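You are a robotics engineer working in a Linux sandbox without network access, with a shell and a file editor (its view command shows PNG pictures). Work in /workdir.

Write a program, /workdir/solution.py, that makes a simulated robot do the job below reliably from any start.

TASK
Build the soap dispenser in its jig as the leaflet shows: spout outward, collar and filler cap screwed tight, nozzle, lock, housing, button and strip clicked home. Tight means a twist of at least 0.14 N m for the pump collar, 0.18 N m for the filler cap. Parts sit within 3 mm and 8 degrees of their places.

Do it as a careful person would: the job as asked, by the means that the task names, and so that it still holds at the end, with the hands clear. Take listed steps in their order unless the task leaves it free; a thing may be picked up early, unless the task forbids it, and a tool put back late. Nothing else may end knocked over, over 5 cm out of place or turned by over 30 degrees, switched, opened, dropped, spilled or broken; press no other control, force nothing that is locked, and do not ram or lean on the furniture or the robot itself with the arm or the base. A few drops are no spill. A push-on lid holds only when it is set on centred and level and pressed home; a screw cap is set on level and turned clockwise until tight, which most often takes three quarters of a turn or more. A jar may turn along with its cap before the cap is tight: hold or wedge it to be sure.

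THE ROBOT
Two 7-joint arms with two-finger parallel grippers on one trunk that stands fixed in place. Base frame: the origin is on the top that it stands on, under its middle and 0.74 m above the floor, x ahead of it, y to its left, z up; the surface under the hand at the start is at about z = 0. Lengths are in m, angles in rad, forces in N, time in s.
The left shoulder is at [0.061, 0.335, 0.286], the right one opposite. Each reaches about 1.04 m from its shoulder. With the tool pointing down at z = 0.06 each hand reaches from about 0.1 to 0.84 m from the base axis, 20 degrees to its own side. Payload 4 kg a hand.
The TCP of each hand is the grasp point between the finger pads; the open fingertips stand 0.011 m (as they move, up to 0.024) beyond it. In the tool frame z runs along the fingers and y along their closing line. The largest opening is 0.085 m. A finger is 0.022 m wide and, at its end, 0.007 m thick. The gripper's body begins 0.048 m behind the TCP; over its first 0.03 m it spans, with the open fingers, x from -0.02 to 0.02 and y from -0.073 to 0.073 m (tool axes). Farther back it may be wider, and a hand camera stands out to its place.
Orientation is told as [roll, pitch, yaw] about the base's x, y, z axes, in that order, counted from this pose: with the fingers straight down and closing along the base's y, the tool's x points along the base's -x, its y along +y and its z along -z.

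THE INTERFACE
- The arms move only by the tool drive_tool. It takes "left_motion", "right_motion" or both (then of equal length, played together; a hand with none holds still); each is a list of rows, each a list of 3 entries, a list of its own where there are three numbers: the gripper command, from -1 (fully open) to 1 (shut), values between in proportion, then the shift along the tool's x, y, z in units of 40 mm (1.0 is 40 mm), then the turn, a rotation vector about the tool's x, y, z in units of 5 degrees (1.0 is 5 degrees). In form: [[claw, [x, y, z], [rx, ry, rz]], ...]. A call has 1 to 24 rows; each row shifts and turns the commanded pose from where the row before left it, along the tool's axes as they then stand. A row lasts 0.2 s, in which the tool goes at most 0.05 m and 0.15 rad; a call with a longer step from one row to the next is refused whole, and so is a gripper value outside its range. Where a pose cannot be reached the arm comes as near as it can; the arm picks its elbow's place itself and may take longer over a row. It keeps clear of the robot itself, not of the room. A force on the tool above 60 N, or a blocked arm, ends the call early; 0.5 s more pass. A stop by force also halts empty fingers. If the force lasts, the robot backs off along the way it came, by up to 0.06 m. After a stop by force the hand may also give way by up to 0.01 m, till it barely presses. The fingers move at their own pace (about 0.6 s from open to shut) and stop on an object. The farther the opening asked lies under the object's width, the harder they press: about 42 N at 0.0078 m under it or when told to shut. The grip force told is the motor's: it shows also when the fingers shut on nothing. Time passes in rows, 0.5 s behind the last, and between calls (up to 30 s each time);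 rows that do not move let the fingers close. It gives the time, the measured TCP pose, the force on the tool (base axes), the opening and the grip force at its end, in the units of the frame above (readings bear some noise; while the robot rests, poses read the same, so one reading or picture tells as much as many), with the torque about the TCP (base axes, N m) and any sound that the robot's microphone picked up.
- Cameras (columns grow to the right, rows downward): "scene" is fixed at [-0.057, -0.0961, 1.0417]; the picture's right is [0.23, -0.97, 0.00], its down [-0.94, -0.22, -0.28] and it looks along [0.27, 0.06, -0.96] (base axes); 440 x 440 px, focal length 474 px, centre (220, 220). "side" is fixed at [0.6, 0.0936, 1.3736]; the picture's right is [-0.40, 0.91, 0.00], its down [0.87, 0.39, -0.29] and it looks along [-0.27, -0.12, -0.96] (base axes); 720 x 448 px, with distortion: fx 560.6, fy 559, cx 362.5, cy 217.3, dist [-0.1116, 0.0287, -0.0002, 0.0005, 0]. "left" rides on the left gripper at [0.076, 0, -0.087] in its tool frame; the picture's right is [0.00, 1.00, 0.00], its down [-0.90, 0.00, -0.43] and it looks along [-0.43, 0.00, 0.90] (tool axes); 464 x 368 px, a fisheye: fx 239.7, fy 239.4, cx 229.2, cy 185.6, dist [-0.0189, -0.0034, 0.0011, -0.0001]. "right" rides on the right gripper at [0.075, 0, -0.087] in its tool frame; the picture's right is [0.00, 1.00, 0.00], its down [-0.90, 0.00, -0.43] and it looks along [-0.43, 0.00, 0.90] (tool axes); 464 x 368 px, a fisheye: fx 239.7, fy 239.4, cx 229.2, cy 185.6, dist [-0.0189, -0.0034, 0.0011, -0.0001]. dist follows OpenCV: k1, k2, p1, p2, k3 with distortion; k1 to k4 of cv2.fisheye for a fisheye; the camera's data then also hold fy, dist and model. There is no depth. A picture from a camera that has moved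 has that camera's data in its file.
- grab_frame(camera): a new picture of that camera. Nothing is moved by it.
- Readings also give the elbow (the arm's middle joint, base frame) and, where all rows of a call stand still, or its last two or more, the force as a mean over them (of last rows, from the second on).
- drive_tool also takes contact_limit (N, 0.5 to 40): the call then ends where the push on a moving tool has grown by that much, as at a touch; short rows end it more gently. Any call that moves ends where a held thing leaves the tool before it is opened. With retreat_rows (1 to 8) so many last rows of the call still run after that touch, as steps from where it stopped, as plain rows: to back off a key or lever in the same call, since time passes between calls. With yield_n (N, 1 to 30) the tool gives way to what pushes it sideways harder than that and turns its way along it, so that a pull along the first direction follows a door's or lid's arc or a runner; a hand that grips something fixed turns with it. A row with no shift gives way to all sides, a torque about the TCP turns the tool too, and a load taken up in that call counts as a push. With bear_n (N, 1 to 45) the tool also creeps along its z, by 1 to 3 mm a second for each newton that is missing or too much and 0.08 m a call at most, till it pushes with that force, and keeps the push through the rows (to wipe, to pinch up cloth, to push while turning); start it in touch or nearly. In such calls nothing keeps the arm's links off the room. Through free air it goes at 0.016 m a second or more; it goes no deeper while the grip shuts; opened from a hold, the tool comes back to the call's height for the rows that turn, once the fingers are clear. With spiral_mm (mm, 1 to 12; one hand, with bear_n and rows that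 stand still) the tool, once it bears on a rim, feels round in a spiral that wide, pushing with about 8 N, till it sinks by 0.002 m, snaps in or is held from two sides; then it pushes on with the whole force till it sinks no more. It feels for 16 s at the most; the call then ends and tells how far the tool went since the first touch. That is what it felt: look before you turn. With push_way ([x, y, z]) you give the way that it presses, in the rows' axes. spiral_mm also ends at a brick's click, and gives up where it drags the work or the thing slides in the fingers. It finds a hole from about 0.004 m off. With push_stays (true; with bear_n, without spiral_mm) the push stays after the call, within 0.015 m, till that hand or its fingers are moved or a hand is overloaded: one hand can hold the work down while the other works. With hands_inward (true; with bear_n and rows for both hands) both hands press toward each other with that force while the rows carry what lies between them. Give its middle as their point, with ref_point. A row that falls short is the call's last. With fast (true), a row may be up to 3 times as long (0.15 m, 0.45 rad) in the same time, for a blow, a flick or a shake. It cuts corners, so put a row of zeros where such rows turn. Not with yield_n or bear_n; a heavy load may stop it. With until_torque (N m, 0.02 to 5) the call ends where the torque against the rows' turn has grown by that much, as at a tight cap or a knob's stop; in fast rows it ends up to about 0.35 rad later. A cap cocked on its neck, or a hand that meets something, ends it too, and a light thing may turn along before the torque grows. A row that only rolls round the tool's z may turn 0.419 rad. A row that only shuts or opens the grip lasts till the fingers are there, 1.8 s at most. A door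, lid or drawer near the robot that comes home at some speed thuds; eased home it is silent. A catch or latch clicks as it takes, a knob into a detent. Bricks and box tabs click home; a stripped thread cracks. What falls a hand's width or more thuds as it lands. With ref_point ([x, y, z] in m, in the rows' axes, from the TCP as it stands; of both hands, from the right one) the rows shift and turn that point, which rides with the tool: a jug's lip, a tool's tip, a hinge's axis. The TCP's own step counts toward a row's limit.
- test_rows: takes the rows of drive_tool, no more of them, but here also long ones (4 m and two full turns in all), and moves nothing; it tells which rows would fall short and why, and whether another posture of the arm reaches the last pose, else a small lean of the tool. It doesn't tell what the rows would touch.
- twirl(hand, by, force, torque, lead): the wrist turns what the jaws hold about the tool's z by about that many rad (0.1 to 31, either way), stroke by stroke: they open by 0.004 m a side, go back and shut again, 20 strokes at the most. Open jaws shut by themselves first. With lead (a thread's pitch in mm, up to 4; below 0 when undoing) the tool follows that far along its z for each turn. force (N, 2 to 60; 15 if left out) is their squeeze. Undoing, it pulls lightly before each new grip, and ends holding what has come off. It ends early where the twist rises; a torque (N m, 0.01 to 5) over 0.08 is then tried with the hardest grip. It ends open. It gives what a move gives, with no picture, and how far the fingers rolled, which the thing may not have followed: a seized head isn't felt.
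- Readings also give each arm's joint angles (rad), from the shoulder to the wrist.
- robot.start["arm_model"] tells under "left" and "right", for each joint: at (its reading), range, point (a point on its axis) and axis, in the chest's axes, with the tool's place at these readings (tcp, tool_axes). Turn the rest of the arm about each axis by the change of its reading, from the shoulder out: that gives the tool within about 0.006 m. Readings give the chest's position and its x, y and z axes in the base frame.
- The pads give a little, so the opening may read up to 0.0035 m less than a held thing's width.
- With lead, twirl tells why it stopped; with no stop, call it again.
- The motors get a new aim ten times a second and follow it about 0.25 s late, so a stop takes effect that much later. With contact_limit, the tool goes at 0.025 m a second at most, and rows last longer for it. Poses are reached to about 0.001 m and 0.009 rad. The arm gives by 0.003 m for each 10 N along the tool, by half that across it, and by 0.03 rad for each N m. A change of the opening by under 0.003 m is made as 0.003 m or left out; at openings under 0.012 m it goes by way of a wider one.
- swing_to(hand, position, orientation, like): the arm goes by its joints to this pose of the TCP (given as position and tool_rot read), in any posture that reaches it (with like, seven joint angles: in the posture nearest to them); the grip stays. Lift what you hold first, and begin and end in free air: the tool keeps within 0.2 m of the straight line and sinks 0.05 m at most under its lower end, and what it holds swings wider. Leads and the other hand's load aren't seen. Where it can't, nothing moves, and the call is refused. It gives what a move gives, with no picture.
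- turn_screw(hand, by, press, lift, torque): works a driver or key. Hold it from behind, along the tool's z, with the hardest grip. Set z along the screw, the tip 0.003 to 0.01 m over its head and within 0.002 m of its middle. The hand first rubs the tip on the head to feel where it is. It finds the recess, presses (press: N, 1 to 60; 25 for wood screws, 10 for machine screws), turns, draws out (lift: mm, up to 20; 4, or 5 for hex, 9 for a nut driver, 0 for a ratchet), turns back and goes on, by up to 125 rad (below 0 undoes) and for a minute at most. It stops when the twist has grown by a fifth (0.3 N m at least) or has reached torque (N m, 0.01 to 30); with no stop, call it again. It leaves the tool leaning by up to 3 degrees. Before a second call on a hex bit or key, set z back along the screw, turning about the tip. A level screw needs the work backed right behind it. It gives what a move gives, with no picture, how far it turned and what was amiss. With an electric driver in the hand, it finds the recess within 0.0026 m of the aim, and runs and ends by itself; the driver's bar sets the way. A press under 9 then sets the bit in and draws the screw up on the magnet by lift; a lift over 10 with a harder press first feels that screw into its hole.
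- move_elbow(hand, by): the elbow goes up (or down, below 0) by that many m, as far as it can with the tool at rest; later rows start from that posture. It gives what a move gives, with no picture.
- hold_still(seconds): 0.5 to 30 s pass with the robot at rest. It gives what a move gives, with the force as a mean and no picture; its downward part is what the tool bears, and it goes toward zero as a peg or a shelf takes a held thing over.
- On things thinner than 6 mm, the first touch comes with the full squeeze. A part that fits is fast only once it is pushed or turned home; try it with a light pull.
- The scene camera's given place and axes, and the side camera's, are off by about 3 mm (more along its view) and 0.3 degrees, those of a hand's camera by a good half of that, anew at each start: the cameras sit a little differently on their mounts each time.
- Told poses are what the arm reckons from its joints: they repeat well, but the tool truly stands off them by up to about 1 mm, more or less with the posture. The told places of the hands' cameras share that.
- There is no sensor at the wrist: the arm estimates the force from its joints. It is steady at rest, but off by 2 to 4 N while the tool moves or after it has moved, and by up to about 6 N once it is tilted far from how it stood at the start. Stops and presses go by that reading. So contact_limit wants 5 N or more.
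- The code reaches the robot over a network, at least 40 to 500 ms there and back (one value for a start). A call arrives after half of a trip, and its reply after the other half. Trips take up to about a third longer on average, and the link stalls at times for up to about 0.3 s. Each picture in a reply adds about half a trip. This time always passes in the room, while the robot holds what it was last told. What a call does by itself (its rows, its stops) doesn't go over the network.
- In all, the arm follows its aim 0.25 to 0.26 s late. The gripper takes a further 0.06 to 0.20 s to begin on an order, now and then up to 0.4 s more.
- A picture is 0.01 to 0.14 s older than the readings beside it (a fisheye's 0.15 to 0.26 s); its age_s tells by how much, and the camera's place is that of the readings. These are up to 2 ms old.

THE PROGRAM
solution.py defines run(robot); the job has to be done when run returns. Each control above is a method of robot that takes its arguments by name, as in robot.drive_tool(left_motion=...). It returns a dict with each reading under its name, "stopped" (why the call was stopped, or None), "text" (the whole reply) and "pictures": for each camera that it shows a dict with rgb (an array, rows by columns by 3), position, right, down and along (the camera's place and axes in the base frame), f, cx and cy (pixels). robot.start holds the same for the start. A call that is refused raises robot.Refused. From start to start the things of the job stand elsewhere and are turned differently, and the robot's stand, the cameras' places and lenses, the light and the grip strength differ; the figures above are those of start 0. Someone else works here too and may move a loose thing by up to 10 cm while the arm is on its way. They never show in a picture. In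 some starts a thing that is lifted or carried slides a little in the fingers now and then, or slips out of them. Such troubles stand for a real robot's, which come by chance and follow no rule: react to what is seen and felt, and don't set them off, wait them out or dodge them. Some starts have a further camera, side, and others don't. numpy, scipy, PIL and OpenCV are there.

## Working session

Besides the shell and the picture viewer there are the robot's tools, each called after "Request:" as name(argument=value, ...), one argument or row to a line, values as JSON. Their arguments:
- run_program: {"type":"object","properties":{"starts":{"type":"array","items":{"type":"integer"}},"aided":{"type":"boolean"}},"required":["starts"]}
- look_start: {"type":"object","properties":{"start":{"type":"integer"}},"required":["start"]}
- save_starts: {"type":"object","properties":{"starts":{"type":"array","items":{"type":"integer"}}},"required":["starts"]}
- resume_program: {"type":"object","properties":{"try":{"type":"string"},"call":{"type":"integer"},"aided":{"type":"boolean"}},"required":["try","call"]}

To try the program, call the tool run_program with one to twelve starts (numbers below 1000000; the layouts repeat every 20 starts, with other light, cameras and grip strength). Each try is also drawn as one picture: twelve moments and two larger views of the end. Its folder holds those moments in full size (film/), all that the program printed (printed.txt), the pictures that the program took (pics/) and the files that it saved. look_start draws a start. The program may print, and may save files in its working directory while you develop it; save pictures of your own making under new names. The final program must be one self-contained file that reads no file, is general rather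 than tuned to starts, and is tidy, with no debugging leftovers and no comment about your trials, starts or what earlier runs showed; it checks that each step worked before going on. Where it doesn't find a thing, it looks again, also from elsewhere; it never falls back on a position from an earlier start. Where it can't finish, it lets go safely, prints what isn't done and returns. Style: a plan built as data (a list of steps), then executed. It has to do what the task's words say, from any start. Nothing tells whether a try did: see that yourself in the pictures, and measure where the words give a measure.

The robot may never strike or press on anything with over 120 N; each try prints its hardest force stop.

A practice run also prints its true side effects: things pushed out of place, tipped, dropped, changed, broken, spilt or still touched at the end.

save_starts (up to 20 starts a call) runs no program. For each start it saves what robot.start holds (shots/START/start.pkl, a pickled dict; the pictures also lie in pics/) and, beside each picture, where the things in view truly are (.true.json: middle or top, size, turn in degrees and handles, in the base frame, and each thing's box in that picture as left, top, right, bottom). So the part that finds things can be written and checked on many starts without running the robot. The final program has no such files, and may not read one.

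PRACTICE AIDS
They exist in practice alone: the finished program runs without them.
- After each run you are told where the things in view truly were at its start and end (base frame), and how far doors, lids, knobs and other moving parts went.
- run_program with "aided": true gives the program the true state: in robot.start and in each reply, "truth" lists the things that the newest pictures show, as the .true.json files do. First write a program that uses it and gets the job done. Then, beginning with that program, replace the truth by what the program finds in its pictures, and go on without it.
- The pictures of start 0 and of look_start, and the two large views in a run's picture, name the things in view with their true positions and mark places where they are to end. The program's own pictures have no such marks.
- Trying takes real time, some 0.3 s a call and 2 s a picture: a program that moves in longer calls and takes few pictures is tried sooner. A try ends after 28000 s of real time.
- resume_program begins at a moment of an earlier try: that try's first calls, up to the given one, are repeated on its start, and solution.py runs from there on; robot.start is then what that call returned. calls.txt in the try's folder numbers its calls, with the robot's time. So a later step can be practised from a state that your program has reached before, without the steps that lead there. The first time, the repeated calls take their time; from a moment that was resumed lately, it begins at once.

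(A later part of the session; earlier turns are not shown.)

```bash
cd /workdir; cat src/e_camera.py src/f_parts.py src/g_bench.py
```

```text
# ---------------------------------------------------------------- cameras and edge fitting

GREY = np.float32([0.22, 0.12])


class View:
    """A picture of a hand's camera. Its mount is the correction of the camera's told place."""

    def __init__(self, picture, tool, opening, mount):
        self.image = picture["rgb"].astype(np.float32)
        self.told = Pose(picture["position"], np.stack([picture[k] for k in ("right", "down", "along")], 1))
        self.focal = np.array([picture["f"], picture["fy"]])
        self.centre = np.array([picture["cx"], picture["cy"]])
        self.bend = np.r_[np.array(picture["dist"])[::-1], 1.0]
        self.size = np.array(self.image.shape[1::-1])
        self.tool, self.opening = tool, opening
        self.set_mount(mount)

    def set_mount(self, mount):
        self.pose = self.told @ mount
        hand = self.cover([(finger_shape(self.opening), self.tool)])
        lit = np.zeros_like(hand)
        cv2.circle(lit, tuple(self.centre.astype(int).tolist()), int(0.99 * self.focal[0]), 1, -1)
        self.open = cv2.erode(lit & ~hand, np.ones((5, 5), np.uint8), borderValue=0) > 0

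    @cached_property
    def tone(self):
        """Red and blue against green, and brightness, in logarithms and as compared with the green mat."""
        red, green, blue = np.moveaxis(np.log(cv2.GaussianBlur(self.image, (0, 0), 0.7) + 12), 2, 0)
        tone = np.dstack([red - green, blue - green, (red + green + blue) / 3])
        mat = self.open & (tone[..., 0] < -0.1) & (tone[..., 1] < -0.03)
        return tone - np.median(tone[mat if mat.any() else self.open], 0)

    @cached_property
    def marks(self):
        """From -1 where the mat shows to 1 where something else does; shadows do not count."""
        hue = self.tone[..., :2] / GREY
        mat = (length(hue) < 0.6)[..., None] * self.open[..., None] * np.float32([1, 1])
        local = cv2.blur(hue * mat, (41, 41)) / (cv2.blur(mat, (41, 41)) + 0.02)
        change = length(hue - local)
        full = np.maximum(length(1 - local), 0.8 * cv2.dilate(change, np.ones((5, 5), np.uint8)))
        marks = np.clip(4 * change / full - 1.9, -1, 1).astype(np.float32)
        return cv2.morphologyEx(marks, cv2.MORPH_CLOSE, np.ones((3, 3), np.uint8))

    def lens(self, points):
        """Pixels of points that are given in the camera's frame."""
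        aside = np.hypot(points[..., 0], points[..., 1]) + 1e-12
        angle = np.arctan2(aside, points[..., 2]).clip(0, 1.7)
        scale = angle * np.polyval(self.bend, angle ** 2) / aside
        return self.centre + self.focal * points[..., :2] * scale[..., None]

    def project(self, points):
        return self.lens(self.pose.inv()(points))

    def ground(self, pixels, height=0.0):
        """Where the rays through pixels meet a level plane."""
        flat = (np.asarray(pixels, float) - self.centre) / self.focal
        angle = bent = length(flat)
        for _ in range(4):
            angle = bent / np.polyval(self.bend, angle ** 2)
        rays = np.concatenate([unit(flat) * np.sin(angle)[..., None], np.cos(angle)[..., None]], -1) @ self.pose.R.T
        return self.pose.p + rays * ((height - self.pose.p[2]) / np.minimum(rays[..., 2:], -0.02))

    def lookup(self, picture, pixels):
        column, row = np.moveaxis(np.clip(np.round(pixels), 0, self.size - 1).astype(int), -1, 0)
        return picture[row, column]

    def sees(self, points):
        return self.lookup(self.open, self.project(points))

    def cover(self, things):
        """The pixels that these shapes cover at their poses."""
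        mask = np.zeros(self.image.shape[:2], np.uint8)
        for shape, pose in things:
            for face in shape.faces:
                points = self.pose.inv()(pose(face))
                if (points[:, 2] > 0).any():
                    cv2.fillPoly(mask, [np.round(self.lens(points) * 8).astype(np.int32)], 1, cv2.LINE_8, 3)
        return mask

    def patch(self, points, breaks, pose, border):
        """The outline of some convex clusters of points in a patch of its own, and the patch's first pixel."""
        pixels = self.project(pose(points))
        corner = np.floor(pixels.min(0)).astype(int) - border
        mask = np.zeros((np.ceil(pixels.max(0)).astype(int) + border + 1 - corner)[::-1], np.uint8)
        for hull in np.split(np.round((pixels - corner) * 8).astype(np.int32), breaks):
            cv2.fillConvexPoly(mask, cv2.convexHull(hull), 1, cv2.LINE_8, 3)
        return mask, corner

    def pixel_size(self, point):
        return length(point - self.pose.p) / self.focal[0]


class Tracing:
    """The edges that a group of shapes should show in one view, kept in the group's frame."""

    def __init__(self, view, frame, members, others=(), spacing=3.0):
        self.view = view
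        eye, found = view.pose.p, []
        placed = [(shape, frame @ pose) for shape, pose in members]
        for shape, pose in placed:
            points, ways = shape.edges(pose.inv()(eye), spacing * view.pixel_size(pose(shape.middle)))
            found.append((pose(points), ways @ pose.R.T))
        points, ways = np.vstack([f[0] for f in found]), np.vstack([f[1] for f in found])
        shown = view.sees(points)
        for shape, pose in placed + list(others):
            shown[shown] = ~shape.hides(pose.inv()(points[shown]), pose.inv()(eye))
        self.points, self.ways = frame.inv()(points[shown]), ways[shown] @ frame.R
        self.trust = np.ones(len(self.points))

    def contrast(self, seen_as, reach):
        """Each point's pixel, the edge's normal, and the contrast along it in steps of half a pixel."""
        pixels = self.view.lens(seen_as(self.points))
        along = unit(self.view.lens(seen_as(self.points + 1e-4 * self.ways)) - pixels)
        normal = along[:, ::-1] * [-1, 1]
        steps = np.arange(-2 * reach - 1, 2 * reach + 2)[None, :, None] / 2
        colours = sum(cv2.remap(self.view.image, (pixels[:, None] + steps * normal[:, None] + k * along[:, None])
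                                .astype(np.float32), None, cv2.INTER_CUBIC) for k in (-1, 0, 1)) / 3
        return pixels, normal, length(colours[:, 2:] - colours[:, :-2])

    def match(self, seen_as, reach):
        """The nearest clear edge for each point: its pixel, the normal, and a weight."""
        pixels, normal, contrast = self.contrast(seen_as, reach + 1)
        inner = contrast[:, 1:-1]
        offsets = np.arange(-2 * reach - 1, 2 * reach + 2) / 2
        merit = (inner >= contrast[:, 2:]) * (inner > contrast[:, :-2]) * inner / (1 + (1.5 * offsets / reach) ** 2)
        rows, best = np.arange(len(pixels)), merit.argmax(1)
        before, peak, after = (contrast[rows, best + k] for k in range(3))
        offset = offsets[best] + 0.5 * np.clip(0.5 * (before - after) / (before - 2 * peak + after - 1e-9), -1, 1)
        weight = (merit.max(1) > 0) * peak ** 2 / (peak ** 2 + EDGE_CONTRAST ** 2) * self.trust
        return pixels + offset[:, None] * normal, normal, weight

    def met(self, seen_as):
        """For each point, how clearly an edge passes through it."""
        target, normal, weight = self.match(seen_as, 1)
        return weight * np.exp(-(((target - self.view.lens(seen_as(self.points))) * normal).sum(1) / 1.1) ** 2)


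EDGE_CONTRAST = 10.0


@dataclass
class Fit:
    """The values found, their spread, and the share of the expected edges that the pictures bear out."""
    values: np.ndarray
    spread: np.ndarray
    support: float
    count: int


def edge_slopes(tracing, seen_as, values, normal):
    """The pixels at these values, and how far each value moves them along the normals."""
    def pixels(v):
        return tracing.view.lens(seen_as(v)(tracing.points))

    here = pixels(values)
    return here, np.stack([((pixels(values + step) - here) * normal).sum(1) * 1e5
                           for step in np.eye(len(values)) * 1e-5], 1)


def search_edges(tracing, seen_as, spans):
    """The values, within their spans round zero, at which the most edges meet contrast."""
    zero = np.zeros(len(spans))
    _, slopes = edge_slopes(tracing, seen_as, zero, tracing.contrast(seen_as(zero), 0)[1])
    travel = np.percentile(abs(slopes), 90, axis=0) * spans
    reach = int(min(40, travel.sum() + 2))
    contrast = tracing.contrast(seen_as(zero), reach)[2]
    crest = np.maximum(contrast - 0.7 * cv2.blur(contrast, (11, 1)), 0)
    merit = crest / (crest + 0.6 * EDGE_CONTRAST) * tracing.trust[:, None]
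    axes = [np.linspace(-span, span, 2 * int(min(pixels, 14)) + 1) if pixels >= 1 else [0.0]
            for span, pixels in zip(spans, travel)]
    trials = np.array(list(product(*axes)))
    some = np.arange(0, len(merit), 1 + len(merit) // 300)
    columns = np.clip(np.round(2 * (reach + trials @ slopes[some].T)), 0, 4 * reach).astype(int)
    return trials[merit[some, columns].sum(1).argmax()]


def fit_edges(tracings, spreads, values, reaches=(2, 2, 1)):
    """Least squares for values that place each tracing in its camera's frame; they are expected near zero."""
    stiffness = np.diag((0.6 / np.array(spreads)) ** 2)
    for reach in reaches:
        matches = [tracing.match(seen_as(values), reach) for tracing, seen_as in tracings]
        misses, slopes = [], []
        for (tracing, seen_as), (target, normal, _) in zip(tracings, matches):
            pixels, slope = edge_slopes(tracing, seen_as, values, normal)
            misses.append(((target - pixels) * normal).sum(1))
            slopes.append(slope)
        miss, slope = np.concatenate(misses), np.vstack(slopes)
        strength, change = np.concatenate([m[2] for m in matches]), np.zeros(len(values))
        for width in (1.0, 0.7, 0.5, 0.5):
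            weight = strength / (1 + ((miss - slope @ change) / (width * reach ** 0.5)) ** 2)
            firmness = slope.T @ (slope * weight[:, None]) + stiffness
            change = np.linalg.solve(firmness, slope.T @ (weight * miss) - stiffness @ values)
        values = values + change
    met = strength * np.exp(-((miss - slope @ change) / 0.9) ** 2)
    return Fit(values, 0.6 * np.sqrt(np.diag(np.linalg.inv(firmness))),
               met.sum() / sum(t.trust.sum() for t, _ in tracings), len(miss))


# ---------------------------------------------------------------- the workplace and the kit, in mm

ROBOT = Shape(post(53, 0, 85), brick(96, 32, 75, 130, (-24, 0, 0)), brick(111, 30, 100, 1200, (-89, 0, 0)),
              *[post(50, 0, 340, at=(60, 330 * side, 0)) for side in SIDES.values()])
BOARD = Shape(brick(56, 150, 0, 10), Solid([(34.7, 10), (39.7, 10), (39.7, 16), (34.7, 16)], box=(0, 92)),
              *[post(3.9, 10, 11.5, at=(46 * i, 140.4 * j, 0)) for i, j in CORNERS])
PLATE = Shape(brick(33, 125, 10, 14),
              Solid([(25.5, 14), (29.7, 14), (29.7, 37.4), (27.9, 37.4), (25.5, 33)], (0, -32.35, 0), (0, 37.6)),
              brick(25.5, 3, 14, 24, (0, -77, 0)),
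              Solid([(17.4, 14), (26, 14), (26, 19.8), (23.2, 26.2), (19.25, 26.2), (17.4, 21.8)], (0, 70.3, 0), (0, 0)),
              Solid([(8.1, 14), (11.4, 14), (11.4, 26.6), (8.9, 26.6), (8.1, 24.5)], (0, -113.4, 0)),
              Solid([(0, 14), (3.8, 14), (3.8, 21.5), (3.1, 23), (0, 23)], (0, 112.8, 0)),
              Solid([(0, 14), (5.6, 14), (5.6, 21), (5.0, 22), (0, 22)], (0, 9.6, 0)))
LEAFLET_FACE = brick(160, 210, -4, 0, (89.5, 0, 132.6), rot_y(-56 * DEG))
LEAFLET = Shape(LEAFLET_FACE, brick(92, 210, 0, 3, (101, 0, 0)), brick(45, 210, 0, 130, (148, 0, 0)))
SURROUNDINGS = [upright_block((0.375, 1), (-2, 2), (0, 2)), upright_block((-1, 1), (0.61, 1), (0, 2)),
                upright_block((0.15, 1), (-1, -0.42), (0, 0.28))]
OWN_SIDE = (-0.37, 0.6)


class Part:
    """A part, in a frame on its underside whose x is the line on which the fingers close on it.

    tone: its colour as View.tone tells it; ways: how many ways round it fits, 0 if it is round;
    width: what the pads span; tip: the fingertips' height on it; squeeze: how much less the jaws are told;
    lying: how else it can rest, as (tilt, spin); pinches: how it is taken to be moved, as (middle, axis, width).
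    """

    def __init__(self, name, solids, tone, ways, width, tip, squeeze=10, lying=(), pinches=(), mirrors=False):
        self.name, self.shape, self.tone = name, Shape(*solids), np.array(tone)
        self.ways, self.width, self.tip, self.squeeze = ways, width * MM, tip * MM, squeeze * MM
        self.turns = [Pose(R=rot_z(a)) for a in np.linspace(0, 2 * np.pi, ways or 24, endpoint=False)]
        self.pinches = [(np.array(middle) * MM, axis, span * MM)
                        for middle, axis, span in pinches or [((0, 0, tip + 4), 0, width)]]
        self.mirrors = mirrors
        self.showing = self.shape.points * ([0.8, 0.8, 1] if mirrors else 1)
        self.rests = [self.resting(tilt * DEG, spin * DEG) for tilt, spin in [(0, 0), *lying]]

    def resting(self, tilt, spin):
        pose = Pose(R=rot_x(tilt) @ rot_z(spin))
        return pose.moved(-np.r_[pose(self.shape.middle)[:2], pose(self.shape.points)[:, 2].min()])


SEAL = Part("tank seal", [post(11.8, 0, 10, 6.2)], (0.61, -0.55, 0.05), 0, 22.9, 6, squeeze=1)
LOCK = Part("lock barrel", [Solid([(0, 0), (7.9, 0), (7.9, 26), (9.9, 26), (9.9, 32), (2.7, 32), (2.7, 26), (0, 26)])],
            (0.2, 0.1, 0.25), 0, 19.7, 23, lying=[(85.6, 0)],
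            pinches=[((0, 0, 29), 0, 19.7), ((0, 0, 16), 2, 32)], mirrors=True)
NOZZLE = Part("soap nozzle", [Solid([(4, 0), (7.4, 0), (7.4, 25), (0, 25), (0, 10), (4, 10)]),
                              post(3.6, 0, 19, at=(0, 0, 19), turn=rot_x(-np.pi / 2))],
              (0.18, 0.13, -0.5), 1, 14.8, 12, lying=[(90, 101), (90, -101)],
              pinches=[((0, 5.8, 19), 1, 26.4), ((0, 0, 12.5), 2, 25), ((0, 0, 16), 0, 14.8)])
BODY = Part("pump body", [brick(17.1, 17.1, 0, 27), post(12.4, 27, 39.5, 8.8)], (0.24, 0.09, 0.5), 4, 33.9, 16)
VALVE = Part("check valve", [Solid([(0, 0), (8.4, 0), (8.4, 3), (4.1, 3), (4.1, 19.5), (0, 19.5)])],
             (1.1, 0.0, -0.2), 0, 8.1, 15)
SPRING = Part("pump spring", [post(8, 0, 21, 6.2)], (0.2, 0.1, 0.0), 0, 15.9, 15, squeeze=2)
PISTON = Part("blue piston", [Solid([(0, 0), (8.4, 0), (8.4, 9.5), (4, 9.5), (4, 38), (0, 38)])],
              (-0.27, 0.53, -0.15), 0, 8.1, 26)
COLLAR = Part("pump collar", [Solid([(13, 0), (16.9, 0), (16.9, 14), (4.5, 14), (4.5, 12), (13, 12)])],
              (0.23, 0.11, 0.7), 0, 33.4, 3)
HOUSING = Part("pump housing", [brick(29, 29, 0, 48), post(5.8, 47.8, 48.1)], (0.2, 0.16, -0.5), 4, 58, 33)
BUTTON = Part("push button", [Solid([(4.3, 0), (22, 0), (22, 13.5), (20.6, 15), (0, 15), (0, 10), (4.3, 10)])],
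              (0.21, 0.14, 0.3), 0, 43.5, 3)
TANK = Part("soap tank", [brick(25.1, 62.7, 0, 39.5), post(13.5, 39.5, 55.5, 9.3, at=(0, -41.5, 0)),
                          post(2.6, 39.5, 44.5), post(2.6, 39.5, 44.5, at=(0, 45.3, 0))], (0.25, 0.11, 0.8), 1, 49.9, 24,
            pinches=[((0, y, 28), 0, 49.9) for y in (0, 25, -25)])
STRIP = Part("front strip", [brick(14, 36, 0, 11)], (0.2, 0.15, 0.05), 2, 28.1, 3,
             pinches=[((0, 0, 7), 0, 28.1), ((0, 22, 7), 0, 28.1), ((0, 0, 7), 1, 72)])
SIEVE = Part("filler sieve", [Solid([(0, 0), (8.7, 0), (8.7, 14), (12.5, 14), (12.5, 21), (7.7, 21), (7, 3), (0, 3)])],
             (-0.33, -0.25, 0.05), 0, 24.6, 16)
CAP = Part("filler cap", [Solid([(14.5, 0), (18.1, 0), (18.1, 18), (0, 18), (0, 15), (14.5, 15)])],
           (0.49, 0.28, 0.67), 0, 35.7, 6)
KIT = [SEAL, LOCK, NOZZLE, BODY, VALVE, SPRING, PISTON, COLLAR, HOUSING, BUTTON, TANK, STRIP, SIEVE, CAP]


# ---------------------------------------------------------------- what is known of the workplace

def blocks_of(shape, pose):
    return [Block(pose @ solid.pose @ Pose((solid.low + solid.high) / 2), (solid.high - solid.low) / 2,
                  solid.high[0] if solid.box is None else 0.0) for solid in shape.solids]


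class Bench:
    """The jig, the leaflet and the parts: loose ones in the base frame, seated ones in the plate's."""

    def __init__(self):
        self.board = self.plate = self.leaflet = None
        self.loose, self.seated, self.fallen = {}, {}, {}

    def owns(self, point):
        """Whether a place lies on this workplace, and not on the neighbour's."""
        x, y, _ = self.board.inv()(point)
        return x < 0.375 and OWN_SIDE[0] < y < OWN_SIDE[1]

    def assembly(self):
        return [(PLATE, Pose())] + [(part.shape, pose) for part, pose in self.seated.items()]

    def fixtures(self):
        found = [(ROBOT, Pose())]
        if self.board is not None:
            found += [(BOARD, self.board)] + [(shape, self.plate @ pose) for shape, pose in self.assembly()]
        return found + ([] if self.leaflet is None else [(LEAFLET, self.leaflet)])

    def things(self, but=None):
        return self.fixtures() + [(part.shape, pose) for part, pose in self.loose.items() if part is not but]

    def blocks(self, but=None):
        blocks = [block for thing in self.things(but) for block in blocks_of(*thing)]
        if self.board is not None:
            blocks += [Block(self.board @ block.pose, block.half) for block in SURROUNDINGS]
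        return blocks
```

```bash
cd /workdir; cat src/h_find.py src/i_move.py
```

```text
# ---------------------------------------------------------------- finding the jig and the leaflet

CELL = 0.004
MAP = np.stack(np.meshgrid(np.arange(-0.1, 1.1, CELL), np.arange(-0.7, 0.8, CELL), [0.0]), -1)[:, :, 0]


def slid(pose, values):
    """A pose shifted by the first three values and turned about the vertical by the fourth."""
    return Pose(pose.p + values[:3], rot_z(values[3]) @ pose.R)


def top_views(views, pictures, height):
    """The pictures laid on a level map; NaN where a camera does not see it."""
    pixels = [view.project(MAP + UP * height) for view in views]
    return np.array([np.where(view.lookup(view.open, at), view.lookup(picture, at), np.nan)
                     for view, picture, at in zip(views, pictures, pixels)], np.float32)


def best_match(chart, pattern, yaws):
    """The level pose at which a pattern, a function of x and y, agrees best with a map, and how well."""
    reach = 75
    cells = np.stack(np.meshgrid(*[np.arange(-reach, reach + 1) * CELL] * 2), -1)
    found = []
    for yaw in yaws:
        kernel = pattern(*np.moveaxis(cells @ rot_z(yaw)[:2, :2], -1, 0)).astype(np.float32)
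        merit = cv2.filter2D(chart, -1, kernel / abs(kernel).sum(), borderType=cv2.BORDER_CONSTANT)
        found.append((merit.max(), Pose(MAP.reshape(-1, 3)[merit.argmax()], rot_z(yaw))))
    return max(found, key=first)


def settle(views, pose, members, spans, others=(), spreads=(0.003, 0.003, 0.001, 0.05)):
    """Shapes that move together, slid from pose till their edges meet those in the views."""
    for search in (True, False):
        tracings = [Tracing(view, pose, members, others) for view in views]
        pairs = [(t, lambda v, t=t, at=pose: t.view.pose.inv() @ slid(at, v)) for t in tracings if len(t.points) > 12]
        if not pairs:
            return pose, Fit(np.zeros(4), np.array(spreads), 0.0, 0)
        if search:
            pose = slid(pose, search_edges(*max(pairs, key=lambda pair: len(pair[0].points)), np.array(spans)))
    fit = fit_edges(pairs, spreads, np.zeros(4))
    return slid(pose, fit.values), fit


def find_jig(views):
    """The jig's wooden rim shows where it is."""
    def rim(x, y):
        out = np.maximum(abs(x) - 0.056, abs(y) - 0.15)
        return np.select([out < -0.022, out < 0, out < 0.016], [-0.5, 1, -0.5], 0)

    wood = [(view.tone[..., 0] > 0.2) & (view.tone[..., 1] < -0.04) for view in views]
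    layers = top_views(views, wood, 0.01)
    chart = np.nansum(2 * layers - 1, 0) / np.isfinite(layers).sum(0).clip(1)
    merit, pose = best_match(chart.astype(np.float32), rim, np.arange(-40, 41, 4) * DEG)
    if merit < 0.35:
        raise Trouble("the jig is not in sight")
    view = min(views, key=lambda v: length(v.pose.p - pose.p) - v.sees(pose(BOARD.points)).mean())
    return settle([view], pose, [(BOARD, Pose())], (0.006, 0.006, 0, 0.05))[0]


def calibrate(views, board):
    """The camera's mount and the poses of board and plate, from views of the jig all round one wrist roll."""
    level = Pose(R=views[0].told.R.T @ views[0].tool.R)

    def remount(values):
        """A roll cannot tell a camera turned about the vertical from a turned jig, so that turn is left out."""
        return level @ Pose(values[:3], rot_about([*values[3:5], 0])) @ level.inv()

    def tilt(values):
        return Pose(R=rot_about([*values[5:7], 0]))

    seen = [settle([view], board, [(BOARD, Pose())], (0.009, 0.009, 0.005, 0), spreads=(0.003, 0.003, 0.003, 0.02))[0]
            for view in views]
    board = plate = Pose(np.mean([pose.p for pose in seen], 0) * [1, 1, 0], seen[0].R)
    mount = Pose(np.mean([(board.p - pose.p) @ view.told.R for pose, view in zip(seen, views)], 0))
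    spreads = [0.003] * 3 + [0.005] * 2 + [0.003] * 2 + [0.003, 0.003, 1e-6, 0.01] * 2
    for _ in range(3):
        pairs = []
        for view in views:
            view.set_mount(mount)
            pairs += [(Tracing(view, board, [(BOARD, Pose())], [(PLATE, plate)]),
                       lambda v, eye=view.pose: (eye @ remount(v)).inv() @ slid(board, v[7:]) @ tilt(v)),
                      (Tracing(view, plate, [(PLATE, Pose())], [(BOARD, board)]),
                       lambda v, eye=view.pose: (eye @ remount(v)).inv() @ slid(plate, v[11:]) @ tilt(v))]
        fit = fit_edges(pairs, spreads, np.zeros(15), (3, 2, 1))
        mount, board, plate = mount @ remount(fit.values), slid(board, fit.values[7:]), slid(plate, fit.values[11:])
    if fit.support < 0.3:
        raise Trouble("the jig does not look as it should")
    log('calib', mount.p/MM, turn_vector(mount.R)*1000, 'sup', fit.support, 'tilt', fit.values[5:7]*1000, board.p/MM, (plate.p-board.p)/MM, board.yaw/DEG, plate.yaw/DEG)
    return mount, board, plate


def find_leaflet(views, board):
    """The leaflet is the large thing that covers the mat in every view."""
    def foot(x, y):
        out = np.maximum(-x, abs(y) - 0.21)
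        return np.select([x > 0.12, out < -0.03, out < 0, out < 0.016], [0, 0.3, 1, -1], 0)

    layers = top_views(views, [view.marks for view in views], 0.0)
    chart = np.where(np.isfinite(layers).any(0), np.nan_to_num(layers, nan=1.0).min(0), 0)
    x, y, _ = np.moveaxis(board.inv()(MAP), -1, 0)
    chart[(x > 0.375) | (y < OWN_SIDE[0]) | (y > OWN_SIDE[1])] = 0
    merit, pose = best_match(chart.astype(np.float32), foot, np.arange(-45, 46, 3) * DEG)
    if merit < 0.4:
        return None
    front = [view for view in views if (pose @ LEAFLET_FACE.pose).inv()(view.pose.p)[2] > 0.05]
    return settle(front, pose, [(Shape(LEAFLET_FACE), Pose())], (0.008, 0.012, 0, 0.04),
                  spreads=(0.01, 0.01, 0.002, 0.05))[0]


# ---------------------------------------------------------------- telling the loose parts by outline and colour

BORDER = 4
MATCH = 0.4


def window(picture, corner, shape):
    """A patch of a picture, with zeros where it juts out."""
    shift = np.float32([[1, 0, -corner[0]], [0, 1, -corner[1]]])
    return cv2.warpAffine(picture, shift, tuple(shape[1::-1]), flags=cv2.INTER_NEAREST)


def colour_miss(part, tones):
    """How far the better half of some pixels lies from a part's colour."""
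    hue = np.percentile(length(tones[:, :2] - part.tone[:2]), 40) / (0.07 + 0.3 * length(part.tone[:2]))
    return 0.1 * hue ** 2 + min(0.2, (0.15 if part.mirrors else 0.5) * (np.median(tones[:, 2]) - part.tone[2]) ** 2)


class Spotter:
    """Looks for parts in one view, in the pixels that nothing known accounts for."""

    def __init__(self, view, bench):
        self.view = view
        pixels = np.stack(np.meshgrid(*map(np.arange, view.size)), -1)
        x, y, _ = np.moveaxis(bench.board.inv()(view.ground(pixels)), -1, 0)
        red, blue = view.tone[..., 0], view.tone[..., 1]
        line = (y < OWN_SIDE[0] + 0.04) & (blue < -0.08) & (red > 0) & (red < -0.95 * blue)
        self.marks = view.marks * (view.open & (x < 0.375) & (y < OWN_SIDE[1]))
        self.strike(line.astype(np.uint8))
        self.strike(view.cover(bench.fixtures()))
        self.bench = bench

    def strike(self, mask):
        self.marks[(cv2.dilate(mask, np.ones((3, 3), np.uint8)) > 0) & (self.marks > 0)] = 0

    def match(self, part, pose, play):
        """How well a part's outline fits within play pixels of a pose, where, and how much of it is in sight."""
        view, middle = self.view, pose(part.shape.middle)
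        way = view.pose.p - middle
        if length(way[:2]) > 1.2 * way[2] or not view.sees(middle):
            return 0.0, pose, 0.0
        mask, corner = view.patch(part.showing, part.shape.breaks, pose, BORDER)
        rim = cv2.dilate(mask, cv2.getStructuringElement(cv2.MORPH_ELLIPSE, (7, 7))) - mask
        kernel = np.float32(mask / mask.sum() - rim / rim.sum()) / 2
        merits = cv2.matchTemplate(window(self.marks, corner - play, np.add(mask.shape, 2 * play)), kernel, cv2.TM_CCORR)
        _, merit, _, at = cv2.minMaxLoc(merits)
        shift = np.array(at) - play
        marks = window(self.marks, corner + shift, mask.shape)
        shown = (mask > 0) & (marks > 0)
        if shown.any():
            merit -= colour_miss(part, window(view.tone, corner + shift, mask.shape)[shown])
        there = view.ground(view.project(middle) + shift, middle[2])
        return merit, pose.moved(there - middle), (marks[mask + rim > 0] != 0).mean()

    def guesses(self, parts, slant):
        """For each patch of colour on our side of the line, the best pose of each part that it could be."""
        view = self.view
        solid = cv2.morphologyEx(np.uint8(self.marks > 0), cv2.MORPH_OPEN, np.ones((2, 2), np.uint8))
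        count, labels, stats, centres = cv2.connectedComponentsWithStats(solid)
        for k in range(1, count):
            spot = view.ground(centres[k], 0.012)
            area = stats[k, cv2.CC_STAT_AREA] * view.pixel_size(spot) ** 2
            way = view.pose.p - spot
            if area < 7e-5 or length(way[:2]) > slant * way[2] or not self.bench.owns(spot):
                continue
            tones = view.tone[labels == k]
            for part in parts:
                size = np.sort(part.shape.high - part.shape.low)
                if area < 0.3 * size[0] * size[1] or np.percentile(length(tones[:, :2] - part.tone[:2]), 10) > 0.1 + 0.3 * length(part.tone[:2]):
                    continue
                play = 2 + int(max(0, stats[k, 2:4].max() - size[2] / view.pixel_size(spot)) / 2)
                for rest in part.rests:
                    yield part, self.best_turn(part, rest, centres[k], min(play, 30))

    def best_turn(self, part, rest, pixel, play):
        spot = self.view.ground(pixel, rest(part.shape.middle)[2]) * [1, 1, 0]

        def tried(yaw):
            return *self.match(part, Pose(spot, rot_z(yaw)) @ rest, play), yaw

        ways = part.ways if rest is part.rests[0] else 1
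        if ways == 0:
            return tried(0.0)[1]
        best = max(map(tried, np.arange(0, 360 / ways, 15) * DEG), key=first)
        return max([best] + [tried(best[3] + turn * DEG) for turn in (-5, 5)], key=first)[1]


def verdict(spotters, part, pose):
    """How well the views that show the place bear out a part there; NaN if none shows it."""
    matches = [(*spotter.match(part, pose, 2), spotter.view.pixel_size(pose.p)) for spotter in spotters]
    weights = np.array([(shown > 0.6) * shown ** 4 / pixel ** 2 for _, _, shown, pixel in matches])
    return weights @ [merit / max(shown, 0.6) for merit, _, shown, _ in matches] / weights.sum() if weights.any() else np.nan


def share_out(guesses):
    """At most one place for each part and one part for each place, with the highest merit in all."""
    places, best = [], {}
    for merit, part, pose in sorted(guesses, key=lambda guess: -guess[0]):
        middle = pose(part.shape.middle) * [1, 1, 0]
        near = [k for k, (spot, radius) in enumerate(places) if length(spot - middle) < radius]
        if not near:
            places.append((middle, 0.006 + np.sort(part.shape.high - part.shape.low)[1] / 2))
        best.setdefault((KIT.index(part), near[0] if near else len(places) - 1), (merit, pose))
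    merits = np.zeros((len(KIT), len(places)))
    for pair, (merit, _) in best.items():
        merits[pair] = merit
    return [(KIT[pair[0]], best[pair][1]) for pair in zip(*linear_sum_assignment(-merits)) if pair in best]


def take_stock(bench, views):
    """Forgets the parts that the views show to be gone, and looks for those whose places are not known."""
    spotters = [Spotter(view, bench) for view in views]
    for part, pose in list(bench.loose.items()):
        if verdict(spotters, part, pose) < 0.6 * MATCH:
            del bench.loose[part]
    known = list(bench.loose.items())
    for slant in (0.6, 1.2):
        missing = [part for part in KIT if part not in bench.loose and part not in bench.seated]
        if not missing:
            return
        for spotter in spotters:
            spotter.strike(spotter.view.cover([(part.shape, pose) for part, pose in known]))
        guesses = [(verdict(spotters, part, pose), part, pose) for spotter in spotters
                   for part, pose in spotter.guesses(missing, slant) if bench.owns(pose.p)]
        known = share_out([guess for guess in guesses if guess[0] > MATCH])
        bench.loose.update(known)


def close_fits(view, bench, part):
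    """A loose part's exact pose from a close view, for each of its rests and ends, with the merits, best first."""
    others, spotter = bench.things(but=part), Spotter(view, bench)
    pixel = view.project(bench.loose[part](part.shape.middle))
    found = []
    for rest in part.rests:
        lying = rest.R[2, 2] < 0.9
        rough = spotter.best_turn(part, rest, pixel, 6)
        for turn in (0.0, np.pi) if lying or part.ways == 1 else (0.0,):
            middle = Pose(rough(part.shape.middle))
            shown = Pose(R=rot_z(turn)) @ middle.inv() @ rough
            turning = float(lying or part.ways > 0)
            there, fit = settle([view], middle, [(part.shape, shown)], (0.002, 0.002, 0, 0.08 * turning), others,
                                (0.003, 0.003, 1e-6, 0.1 * turning + 1e-6))
            merit, pose, share = spotter.match(part, there @ shown, 1)
            if part.mirrors and lying:
                merit, pose, share = max((spotter.match(part, slid(there, [0, 0, 0, nudge * DEG]) @ shown, 4)
                                          for nudge in range(-6, 7, 2)), key=first)
                found.append((1.6 * merit / max(share, 0.6), pose))
            else:
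                found.append((fit.support + merit / max(share, 0.6), there @ shown))
    return sorted(found, key=lambda trial: -trial[0])


# ---------------------------------------------------------------- getting about

PARK = {hand: Pose((0.48, 0.41 * side, 0.43), pointing_down(side * np.pi / 2)) for hand, side in SIDES.items()}
HUB = {hand: Pose((0.27, 0.12 * side, 0.33), pointing_down(side * np.pi / 2)) for hand, side in SIDES.items()}
LEVELS = (0.06, 0.07, 0.085, 0.1, 0.115, 0.13, 0.15, 0.17, 0.2, 0.25, 0.31, 0.4)
HEADROOM, CARRY_HEIGHT = 0.06, 0.03
SWING_SAG = 0.04


@dataclass
class Load:
    """A held part with its pose in the tool frame and the width that the pads span."""
    part: Part
    pose: Pose
    width: float

    @property
    def points(self):
        shape = self.part.shape
        return self.pose(np.vstack([shape.points, lattice(*zip(shape.low, shape.high), 0.02)]))


@dataclass
class Traveller:
    """A hand as it sets out: where it is, how far it is open and what it holds."""
    hand: str
    pose: Pose
    joints: np.ndarray
    opening: float
    load: Load = None

    @classmethod
    def of(cls, arm):
        return cls(arm.hand, arm.aim, arm.joints, arm.width, arm.load)

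    @cached_property
    def outline(self):
        return np.vstack(hand_shape(round(self.opening, 3)) + ((self.load.points,) if self.load else ()))

    def fits(self, room, pose, margin):
        """An empty hand passes over any loose part; a part is carried low, as far as the way is known to be clear."""
        points = pose(self.outline)
        return points[:, 2].min() > (CARRY_HEIGHT if self.load else HEADROOM) and room.gap(points) > margin

    def way(self, room, goal, sag):
        """The lowest clear path between the places over the hand and over the goal, and its last joint angles."""
        start, end = self.pose, goal
        for level in LEVELS:
            if room.posture(self.hand, [start.at_least(level)]):
                start = start.at_least(level)
            if room.posture(self.hand, [end.at_least(level), goal]):
                end = end.at_least(level)
            posture = room.posture(self.hand, [end, goal])
            if posture is None:
                break
            path = [start] + joint_path(self.hand, start, end, self.joints, posture[0], 0.03 if self.load else 0.045)
            margin = min(0.014, *[room.gap(pose.at_least(0.3).raised(-sag)(self.outline)) - 0.002 for pose in (start, end)])
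            limbs = (limb_points(forward(self.hand, q)[1]) for q in np.linspace(self.joints, posture[0], 7)[2:])
            if (all(self.fits(room, pose.raised(-sag), margin) for pose in path)
                    and all(room.gap(points) > 0.06 for points in limbs)):
                return path, posture[0]
        return None, None


class Mover:
    """Takes the hands from place to place; while one works, the other is parked."""

    def __init__(self, rig, bench):
        self.rig, self.bench = rig, bench
        self.working = None

    def room(self, hand, but=None):
        other = other_hand(hand)
        return Room(self.bench.blocks(but) + arm_blocks(other, inverse(other, PARK[other], 0.0)))

    def draw_in(self):
        """Brings both arms from any start to their parking places."""
        for hand, arm in self.rig.arms.items():
            shoulder = SHOULDER * [1, SIDES[hand], 0]
            high = arm.aim.at_least(0.38)
            arm.go(high, Pose(shoulder + 0.32 * unit(high.p * [1, 1, 0] - shoulder) + UP * high.p[2], high.R))
        for hand, arm in self.rig.arms.items():
            arm.swing(PARK[hand], inverse(hand, PARK[hand], 0.0))

    def parked(self, hand):
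        return length(self.rig.arms[hand].aim.p - PARK[hand].p) < 0.02

    def park(self, hand):
        if not self.parked(hand):
            self.travel(self.rig.arms[hand], PARK[hand])

    def take(self, hand):
        """The arm that is to work next."""
        self.park(other_hand(hand))
        self.working = self.rig.arms[hand]
        return self.working

    def reach(self, arm, goal):
        """Goes to a pose, if need be by way of the middle; false if there is no clear way."""
        return self.proceed(arm, goal) or (self.proceed(arm, HUB[arm.hand]) and self.proceed(arm, goal))

    def travel(self, arm, goal):
        if not self.reach(arm, goal):
            raise Trouble(f"there is no clear way for the {arm.hand} hand")

    @staticmethod
    def suits_rows(arm, path, joints):
        """Rows that turn the tool far let the elbow drift out, so such ways are gone by the joints."""
        change = abs(joints - arm.joints)
        turn = length(turn_vector(path[0].R.T @ path[-1].R))
        return change.max() < 0.7 or (arm.load and turn < 0.8 and change[2] < 0.4 and change.max() < 1.8)

    def proceed(self, arm, goal):
        """Up, across and down."""
        room, traveller = self.room(arm.hand), Traveller.of(arm)
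        path, joints = traveller.way(room, goal, 0.0)
        by_rows = path and self.suits_rows(arm, path, joints) and arm.in_reach(path + [goal])
        if not by_rows:
            path, joints = traveller.way(room, goal, SWING_SAG)
        if path is None:
            return False
        log('travel', arm.hand, 'rows' if by_rows else 'swing', len(path), 'z', path[0].p[2], path[-1].p[2], goal.p, goal.yaw / DEG, arm.joints, joints)
        try:
            arm.go(path[0], step=0.025)
        except OutOfReach:
            if arm.aim(traveller.outline)[:, 2].min() < HEADROOM + SWING_SAG:
                raise
            by_rows = False
        try:
            if by_rows:
                arm.go(*path[1:], step=0.049)
            else:
                arm.swing(path[-1], joints)
            arm.go(goal, step=0.025)
        except OutOfReach as reason:
            log('   NO WAY', reason)
            return False
        return True
```

```bash
cd /workdir; cat src/j_grip.py src/k_scout.py
```

```text
# ---------------------------------------------------------------- choosing grips

LEANS = np.array([0, 20, -20, 35, -35, 45, -45, 55, -55]) * DEG
PAD_PLACES = [(0.0, 0.005), (0.0067, 0.0043), (-0.0067, 0.0043)]
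FINGER_GAP, BODY_GAP, TABLE_GAP = 0.0008, 0.008, 0.001
APPROACH, LANDING_HEIGHT = 0.07, 0.016
EASY, NO_PROGRESS = 4.0, 8.0
SPOTS = lattice((0.17, 0.57), (-0.3, 0.32), (0, 0), 0.02)[::2]


@dataclass
class Grip:
    """How a hand takes a part. If the part is only to be moved, landing is the tool's pose for setting it down."""
    hand: str
    tool: Pose
    load: Load
    opening: float
    landing: Pose = None


def lowest(tool, width):
    """The heights of the fingers and of the rest of the hand."""
    return [tool(points)[:, 2].min() for points in hand_shape(round(width, 3))]


def is_upright(pose):
    return pose.R[2, 2] > 0.95


def upright_lean(load):
    """The tool's lean at which a load stands upright; None if it is held by its ends."""
    up = load.pose.R[:, 2]
    return np.arctan2(up[0], -up[2]) if abs(up[1]) < 0.25 else None


def setting_down(load, lean):
    """The tool's pose, at a lean, when its load rests on the origin; None if the hand would touch first."""
    rest, shape = Pose(R=pointing_down(0, lean)) @ load.pose, load.part.shape
    hold = Pose(-np.r_[rest(shape.middle)[:2], rest(shape.points)[:, 2].min()], pointing_down(0, lean))
    fingers, body = lowest(hold, load.width)
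    return hold if fingers > 0.5 * TABLE_GAP and body > BODY_GAP else None


def pinches(part, pose):
    """The ways to pinch a part as it rests, as cost, tool pose, load and pose for setting down."""
    for turn, (middle, axis, width) in product(part.turns, part.pinches):
        line = (pose @ turn).R[:, axis]
        for side, lean, (x, inset) in product((1, -1), LEANS, PAD_PLACES) if abs(line[2]) < 0.25 else ():
            axes = pointing_down(np.arctan2(-side * line[0], side * line[1]), lean)
            tool = Pose((pose @ turn)(middle) - axes @ [x, 0, tip_depth(width) - inset], axes)
            fingers, body = lowest(tool, width)
            short = max(0.0, TABLE_GAP - fingers)
            if short > 0.0015 or body < BODY_GAP:
                continue
            tool, cost = tool.raised(short), abs(lean) + 300 * short + 40 * abs(x)
            load = Load(part, tool.inv() @ pose, width)
            righting = lean - np.copysign(np.pi / 2, lean) if pose.R[2, 2] < -0.9 else upright_lean(load)
            if righting is not None and not is_upright(pose):
                yield cost + 5 * max(0, abs(righting) - 1), tool, load, setting_down(load, righting)
            yield cost + NO_PROGRESS, tool, load, setting_down(load, lean)


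class Planner:
    """Finds grips that keep clear of the other things."""

    def __init__(self, mover):
        self.mover, self.bench = mover, mover.bench

    def choose(self, part, seat):
        """A grip that takes a part to its seat; failing that, one that stands it up or makes room."""
        grip = self.direct(part, seat) or self.shifting(part)
        for neighbour in self.neighbours(part):
            grip = grip or self.shifting(neighbour)
        if grip is None:
            raise Trouble("the fingers cannot get at it")
        return grip

    def neighbours(self, part):
        middle = self.bench.loose[part](part.shape.middle)
        gaps = {other: Room(blocks_of(other.shape, pose)).gap(middle[None])
                for other, pose in self.bench.loose.items() if other is not part}
        return sorted((other for other in gaps if gaps[other] < 0.08), key=gaps.get)

    def access(self, hand, room, tool, width):
        """The cost, the opening and the joint angles with which a hand comes down round a part; None if it cannot."""
        posture = room.posture(hand, [tool.raised(APPROACH), tool])
        if posture is None or room.hand_gaps(tool.raised(APPROACH), width)[1] < 0.02:
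            return None
        closed, found = room.hand_gaps(tool, width), []
        for spread in (0.016, 0.008):
            opening = min(width + spread, FULL_OPENING)
            fingers, body = np.minimum(closed, room.hand_gaps(tool, opening))
            if fingers > FINGER_GAP and body > BODY_GAP:
                cost = (np.interp(fingers, (0, 0.003, 0.008), (12, 2.5, 0)) + np.interp(body, (0, 0.02), (2, 0))
                        + 150 * (0.016 - spread))
                found.append((cost + 0.3 * self.mover.parked(hand) + 4 * max(0, -SIDES[hand] * tool.p[1]), opening))
        return (*min(found), posture[1]) if found else None

    def direct(self, part, seat):
        pose, found = self.bench.loose[part], []
        if not is_upright(pose):
            return None
        for hand, side in product(SIDES, (1, -1)):
            room = self.mover.room(hand, but=part)
            hold = Pose(UP * (part.tip + tip_depth(part.width)), pointing_down(side * np.pi / 2))
            posture = room.posture(hand, [(seat @ hold).raised(APPROACH), seat @ hold])
            for turn in part.turns if posture else ():
                access = self.access(hand, room, pose @ turn @ hold, part.width)
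                if access and access[0] < NO_PROGRESS:
                    cost, opening, joints = access
                    cost += (0.3 * abs(joints - posture[1]).max() + 0.3 * abs(posture[1][6])
                             + 0.5 * abs(wrap((pose @ turn).yaw - seat.yaw)))
                    found.append((cost, Grip(hand, pose @ turn @ hold, Load(part, hold.inv(), part.width), opening)))
        return min(found, key=first)[1] if found else None

    def takes(self, part, pose, most=np.inf):
        """The pinches that a hand can get at, as cost, grip, pose for setting down and joint angles."""
        rooms = {hand: self.mover.room(hand, but=part) for hand in SIDES}
        for (cost, tool, load, hold), hand in product(pinches(part, pose), SIDES):
            access = hold and cost < most and self.access(hand, rooms[hand], tool, load.width)
            if access and cost + access[0] < most:
                yield cost + access[0], Grip(hand, tool, load, access[1]), hold, access[2]

    def shifting(self, part):
        """A grip that takes a part to a roomy spot, and sets it down upright if it can."""
        kinds, found = {}, [(np.inf, None)]
        for take in sorted(self.takes(part, self.bench.loose[part]), key=first):
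            grip, hold = take[1:3]
            kinds.setdefault((grip.hand, *np.round(4 * grip.tool.R).flat, round(4 * hold.R[2, 0])), take)
        for cost, grip, hold, joints in list(kinds.values())[:16]:
            if cost + 1.5 < min(found, key=first)[0]:
                more, grip.landing = self.landing(Traveller(grip.hand, grip.tool, joints, grip.load.width, grip.load), hold)
                found.append((cost + more, grip))
        return min(found, key=first)[1]

    def landing(self, traveller, hold):
        """The cost and the tool's pose for setting a load down on a roomy spot, so that it is upright or can be stood up."""
        hand, load, here = traveller.hand, traveller.load, traveller.pose.p
        room, shape = self.mover.room(hand, but=load.part), load.part.shape
        free, spots, found = 0.028 + length((shape.high - shape.low)[:2]) / 2, [], []
        for spot in sorted(SPOTS + [0, self.bench.board.p[1], 0], key=lambda spot: length(spot - here)):
            if (room.gap(spot[None]) > free and all(length(spot - other) > 0.05 for other in spots)
                    and all(length(spot[:2] - SHOULDER[:2] * [1, side]) > 0.27 for side in (1, -1))):
                spots.append(spot)
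        for spot, yaw in product(spots[:14], np.arange(0, 360, 30) * DEG):
            goal = Pose(spot, rot_z(yaw)) @ hold
            access = self.access(hand, room, goal, load.width)
            if access:
                found.append((access[0] + abs(access[2] - traveller.joints).max() + 3 * length(spot - here), goal))
        for cost, goal in sorted(found, key=first)[:20]:
            if ((is_upright(goal @ load.pose) or any(self.takes(load.part, goal @ load.pose, EASY)))
                    and traveller.way(room, goal.raised(LANDING_HEIGHT), SWING_SAG)[0]):
                return cost, goal
        return np.inf, None


# ---------------------------------------------------------------- looking

SURVEY = [("right", 0.45, -0.3), ("right", 0.19, -0.3), ("right", 0.19, -0.06), ("right", 0.45, -0.06),
          ("left", 0.45, 0.38), ("left", 0.19, 0.38), ("left", 0.19, 0.16), ("left", 0.45, 0.16)]
SURVEY_SHIFTS = [(0, 0, 0), (-0.05, 0.05, 0.03), (0.04, -0.05, 0.02)]
SURVEY_HEIGHT = 0.3
VANTAGES = [(0.07, 0.0), (0.03, 0.0), (0.04, 25 * DEG), (-0.02, 0.0), (0.08, 30 * DEG)]


class Scout:
    """Takes the cameras to things and keeps the bench up to date."""

    def __init__(self, mover):
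        self.mover, self.bench = mover, mover.bench
        self.surveys = 0
        self.refuted = {}
        self.record = None

    def survey(self):
        """Views of the whole workplace with the arms that took them, each time from other places."""
        shift, found = SURVEY_SHIFTS[self.surveys % len(SURVEY_SHIFTS)], []
        self.surveys += 1
        for hand, x, y in SURVEY:
            arm = self.mover.take(hand)
            pose = Pose((x, y, SURVEY_HEIGHT), pointing_down(np.pi)).moved(shift)
            if self.admits(arm, pose) and self.mover.reach(arm, pose):
                found.append((arm, arm.look()))
        return found

    def admits(self, arm, pose):
        room = self.mover.room(arm.hand)
        return Traveller.of(arm).fits(room, pose, 0.016) and room.posture(arm.hand, [pose])

    def get_bearings(self):
        """Finds the jig and the leaflet, calibrates both cameras on the jig, and finds the parts."""
        bench, seen = self.bench, self.survey()
        views = [view for _, view in seen]
        bench.board = bench.plate = find_jig(views)
        bench.leaflet = find_leaflet(views, bench.board)
        for hand, side in SIDES.items():
            arm, rolled = self.mover.take(hand), []
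            for k in range(4):
                pose = Pose(bench.board.p + UP * 0.11, pointing_down(side * (85 * k - 10) * DEG))
                posture = self.admits(arm, pose)
                if posture:
                    arm.swing(pose, posture[0]) if rolled else self.mover.travel(arm, pose)
                    rolled.append(arm.look())
            if len(rolled) < 3:
                raise Trouble("the hands cannot look at the jig from all sides")
            arm.mount, bench.board, bench.plate = calibrate(rolled, bench.board)
        for arm, view in seen:
            view.set_mount(arm.mount)
        bench.leaflet = find_leaflet(views, bench.board)
        take_stock(bench, views)
        self.note_jig(self.mover.working)

    def search(self, part):
        """Looks all over the workplace for a part whose place is not known."""
        for again in range(len(SURVEY_SHIFTS)):
            views = [view for _, view in self.survey()]
            if again:
                self.bench.loose.clear()
            take_stock(self.bench, views)
            if part in self.bench.loose:
                return
        raise Trouble("it is nowhere to be seen")

    def overhead(self, arm, point, yaw, least):
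        """A close view of a point, from straight above and at the given yaw as far as there is room."""
        turns = sorted(np.arange(-150, 181, 30) * DEG, key=abs)
        for (aside, lean), turn, rise in product(VANTAGES, turns, (0, 0.015, 0.03, 0.045, 0.06, 0.08)):
            pose = Pose(point * [1, 1, 0], rot_z(yaw + turn)) @ Pose((aside, 0, least + rise), pointing_down(0, lean))
            if self.admits(arm, pose) and self.mover.reach(arm, pose):
                return arm.look()
        raise Trouble("no camera can get close to it")

    def beside_jig(self, arm, over):
        """A view of a seat and of the load, which hangs over the mat beside the jig, turned as it is over the seat."""
        board, reach = self.bench.board, 0.075 + length(arm.load.part.shape.high[:2])
        near = np.sign(arm.aim.p[0] - board.p[0])
        for side, rise, back in product((near, -near), np.arange(0.05, 0.2, 0.015), (0.04, 0.0)):
            pose = Pose([board.p[0] + side * reach, over.p[1], rise], over.R).moved(-back * over.R[:, 0])
            if self.admits(arm, pose) and self.mover.reach(arm, pose):
                return arm.look()
        return self.overhead(arm, over.p, over.yaw, 0.085)

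    def note_jig(self, arm):
        """Keeps a picture of the whole jig, against which a part that falls on it stands out."""
        view = self.overhead(arm, self.bench.board.p, np.pi, 0.16)
        self.record = (arm, arm.aim, arm.joints, view)

    def review_jig(self):
        """The kept picture of the jig, and a new one from the same place."""
        arm, pose, joints, before = self.record
        self.mover.travel(self.mover.take(arm.hand), pose)
        if abs(arm.joints - joints).max() > 0.1:
            arm.swing(pose, joints)
        arm.jaws(before.opening)
        return before, arm.look()

    def inspect(self, arm, part, yaw):
        """Takes a loose part's exact pose; false if it is not where it was thought to be."""
        bench = self.bench
        middle = bench.loose[part](part.shape.middle)
        view = self.overhead(arm, middle, yaw, 0.11)
        take_stock(bench, [view])
        if part not in bench.loose:
            return False
        refuted = self.refuted.pop(part, np.zeros(3))
        fits = close_fits(view, bench, part)
        merit, pose = next((fit for fit in fits if fit[1].R[:, 2] @ refuted < 0.8), fits[0])
        log('inspect', part.name, np.array([f[0] for f in fits]), error(part, pose))
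        if merit < 0.55:
            del bench.loose[part]
            return False
        bench.loose[part] = pose
        return length(pose(part.shape.middle) - middle) < 0.02

    def held(self, view, load, spans, spreads):
        """A load as the view shows it: slid along the tool's x and z, and tipped about the closing line."""
        def moved(v):
            return Pose(v[:3], rot_y(v[3])) @ load.pose

        def seen_as(v):
            return view.pose.inv() @ view.tool @ moved(v)

        tracing = Tracing(view, view.tool @ load.pose, [(load.part.shape, Pose())], spacing=2.0)
        fit = fit_edges([(tracing, seen_as)], spreads, search_edges(tracing, seen_as, np.array(spans)))
        return Load(load.part, moved(fit.values), load.width), fit

    def slide(self, view, load):
        """How far a load has slid along the fingers, and the share of its edges that are where they were."""
        tracing = Tracing(view, view.tool @ load.pose, [(load.part.shape, Pose())], spacing=2.0)
        slides = np.arange(0, 15) * MM
        merits = np.array([tracing.met(view.pose.inv() @ view.tool @ load.pose.raised(slide)).mean() for slide in slides])
        log('   slide', merits)
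        return slides[np.argmax(merits * np.where(slides > 0.002, 0.8, 1))], merits[:3].max()

    def seat(self, view, step, others):
        """A part's pose in its seat, by the edges of the assembly and then by those of the part that takes it."""
        bench = self.bench
        others = [(BOARD, bench.board)] + others
        plate, fit = settle([view], bench.plate, bench.assembly(), (0.002, 0.002, 0, 0.015), others,
                            (0.002, 0.002, 0.001, 0.02))
        log('   plate', (plate.p - bench.plate.p) / MM, plate.yaw / DEG, 'sup', fit.support, fit.count, 'spread', fit.spread * 1000)
        if fit.support < 0.2:
            raise Trouble("the assembly does not look as it should")
        bench.plate = Pose(plate.p * [1, 1, 0], plate.R)
        if step.host:
            home = bench.seated[step.host]
            others += [(shape, plate @ pose) for shape, pose in bench.assembly() if shape is not step.host.shape]
            host, fit = settle([view], plate @ home, [(step.host.shape, Pose())], np.zeros(4), others,
                               (0.0005, 0.0005, 1e-6, 0.005))
            log('   host', fit.values * 1000, 'sup', fit.support, fit.count, 'spread', fit.spread * 1000)
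            plate = host @ home.inv()
        return Pose(plate(step.seat.p) * [1, 1, 0] + UP * step.seat.p[2], plate.R)

    def in_place(self, view, step):
        """Whether a view shows a part in its seat."""
        bench = self.bench
        home = bench.plate @ step.seat
        pose, fit = settle([view], home, [(step.part.shape, Pose())], (0.002, 0.002, 0, 0), bench.fixtures(),
                           (0.002, 0.002, 1e-6, 0.05 if step.part.ways else 1e-6))
        log('   in place', (pose.p - home.p) / MM, (pose.yaw - home.yaw) / DEG, 'sup', fit.support, fit.count, error(step.part, home))
        return True
```

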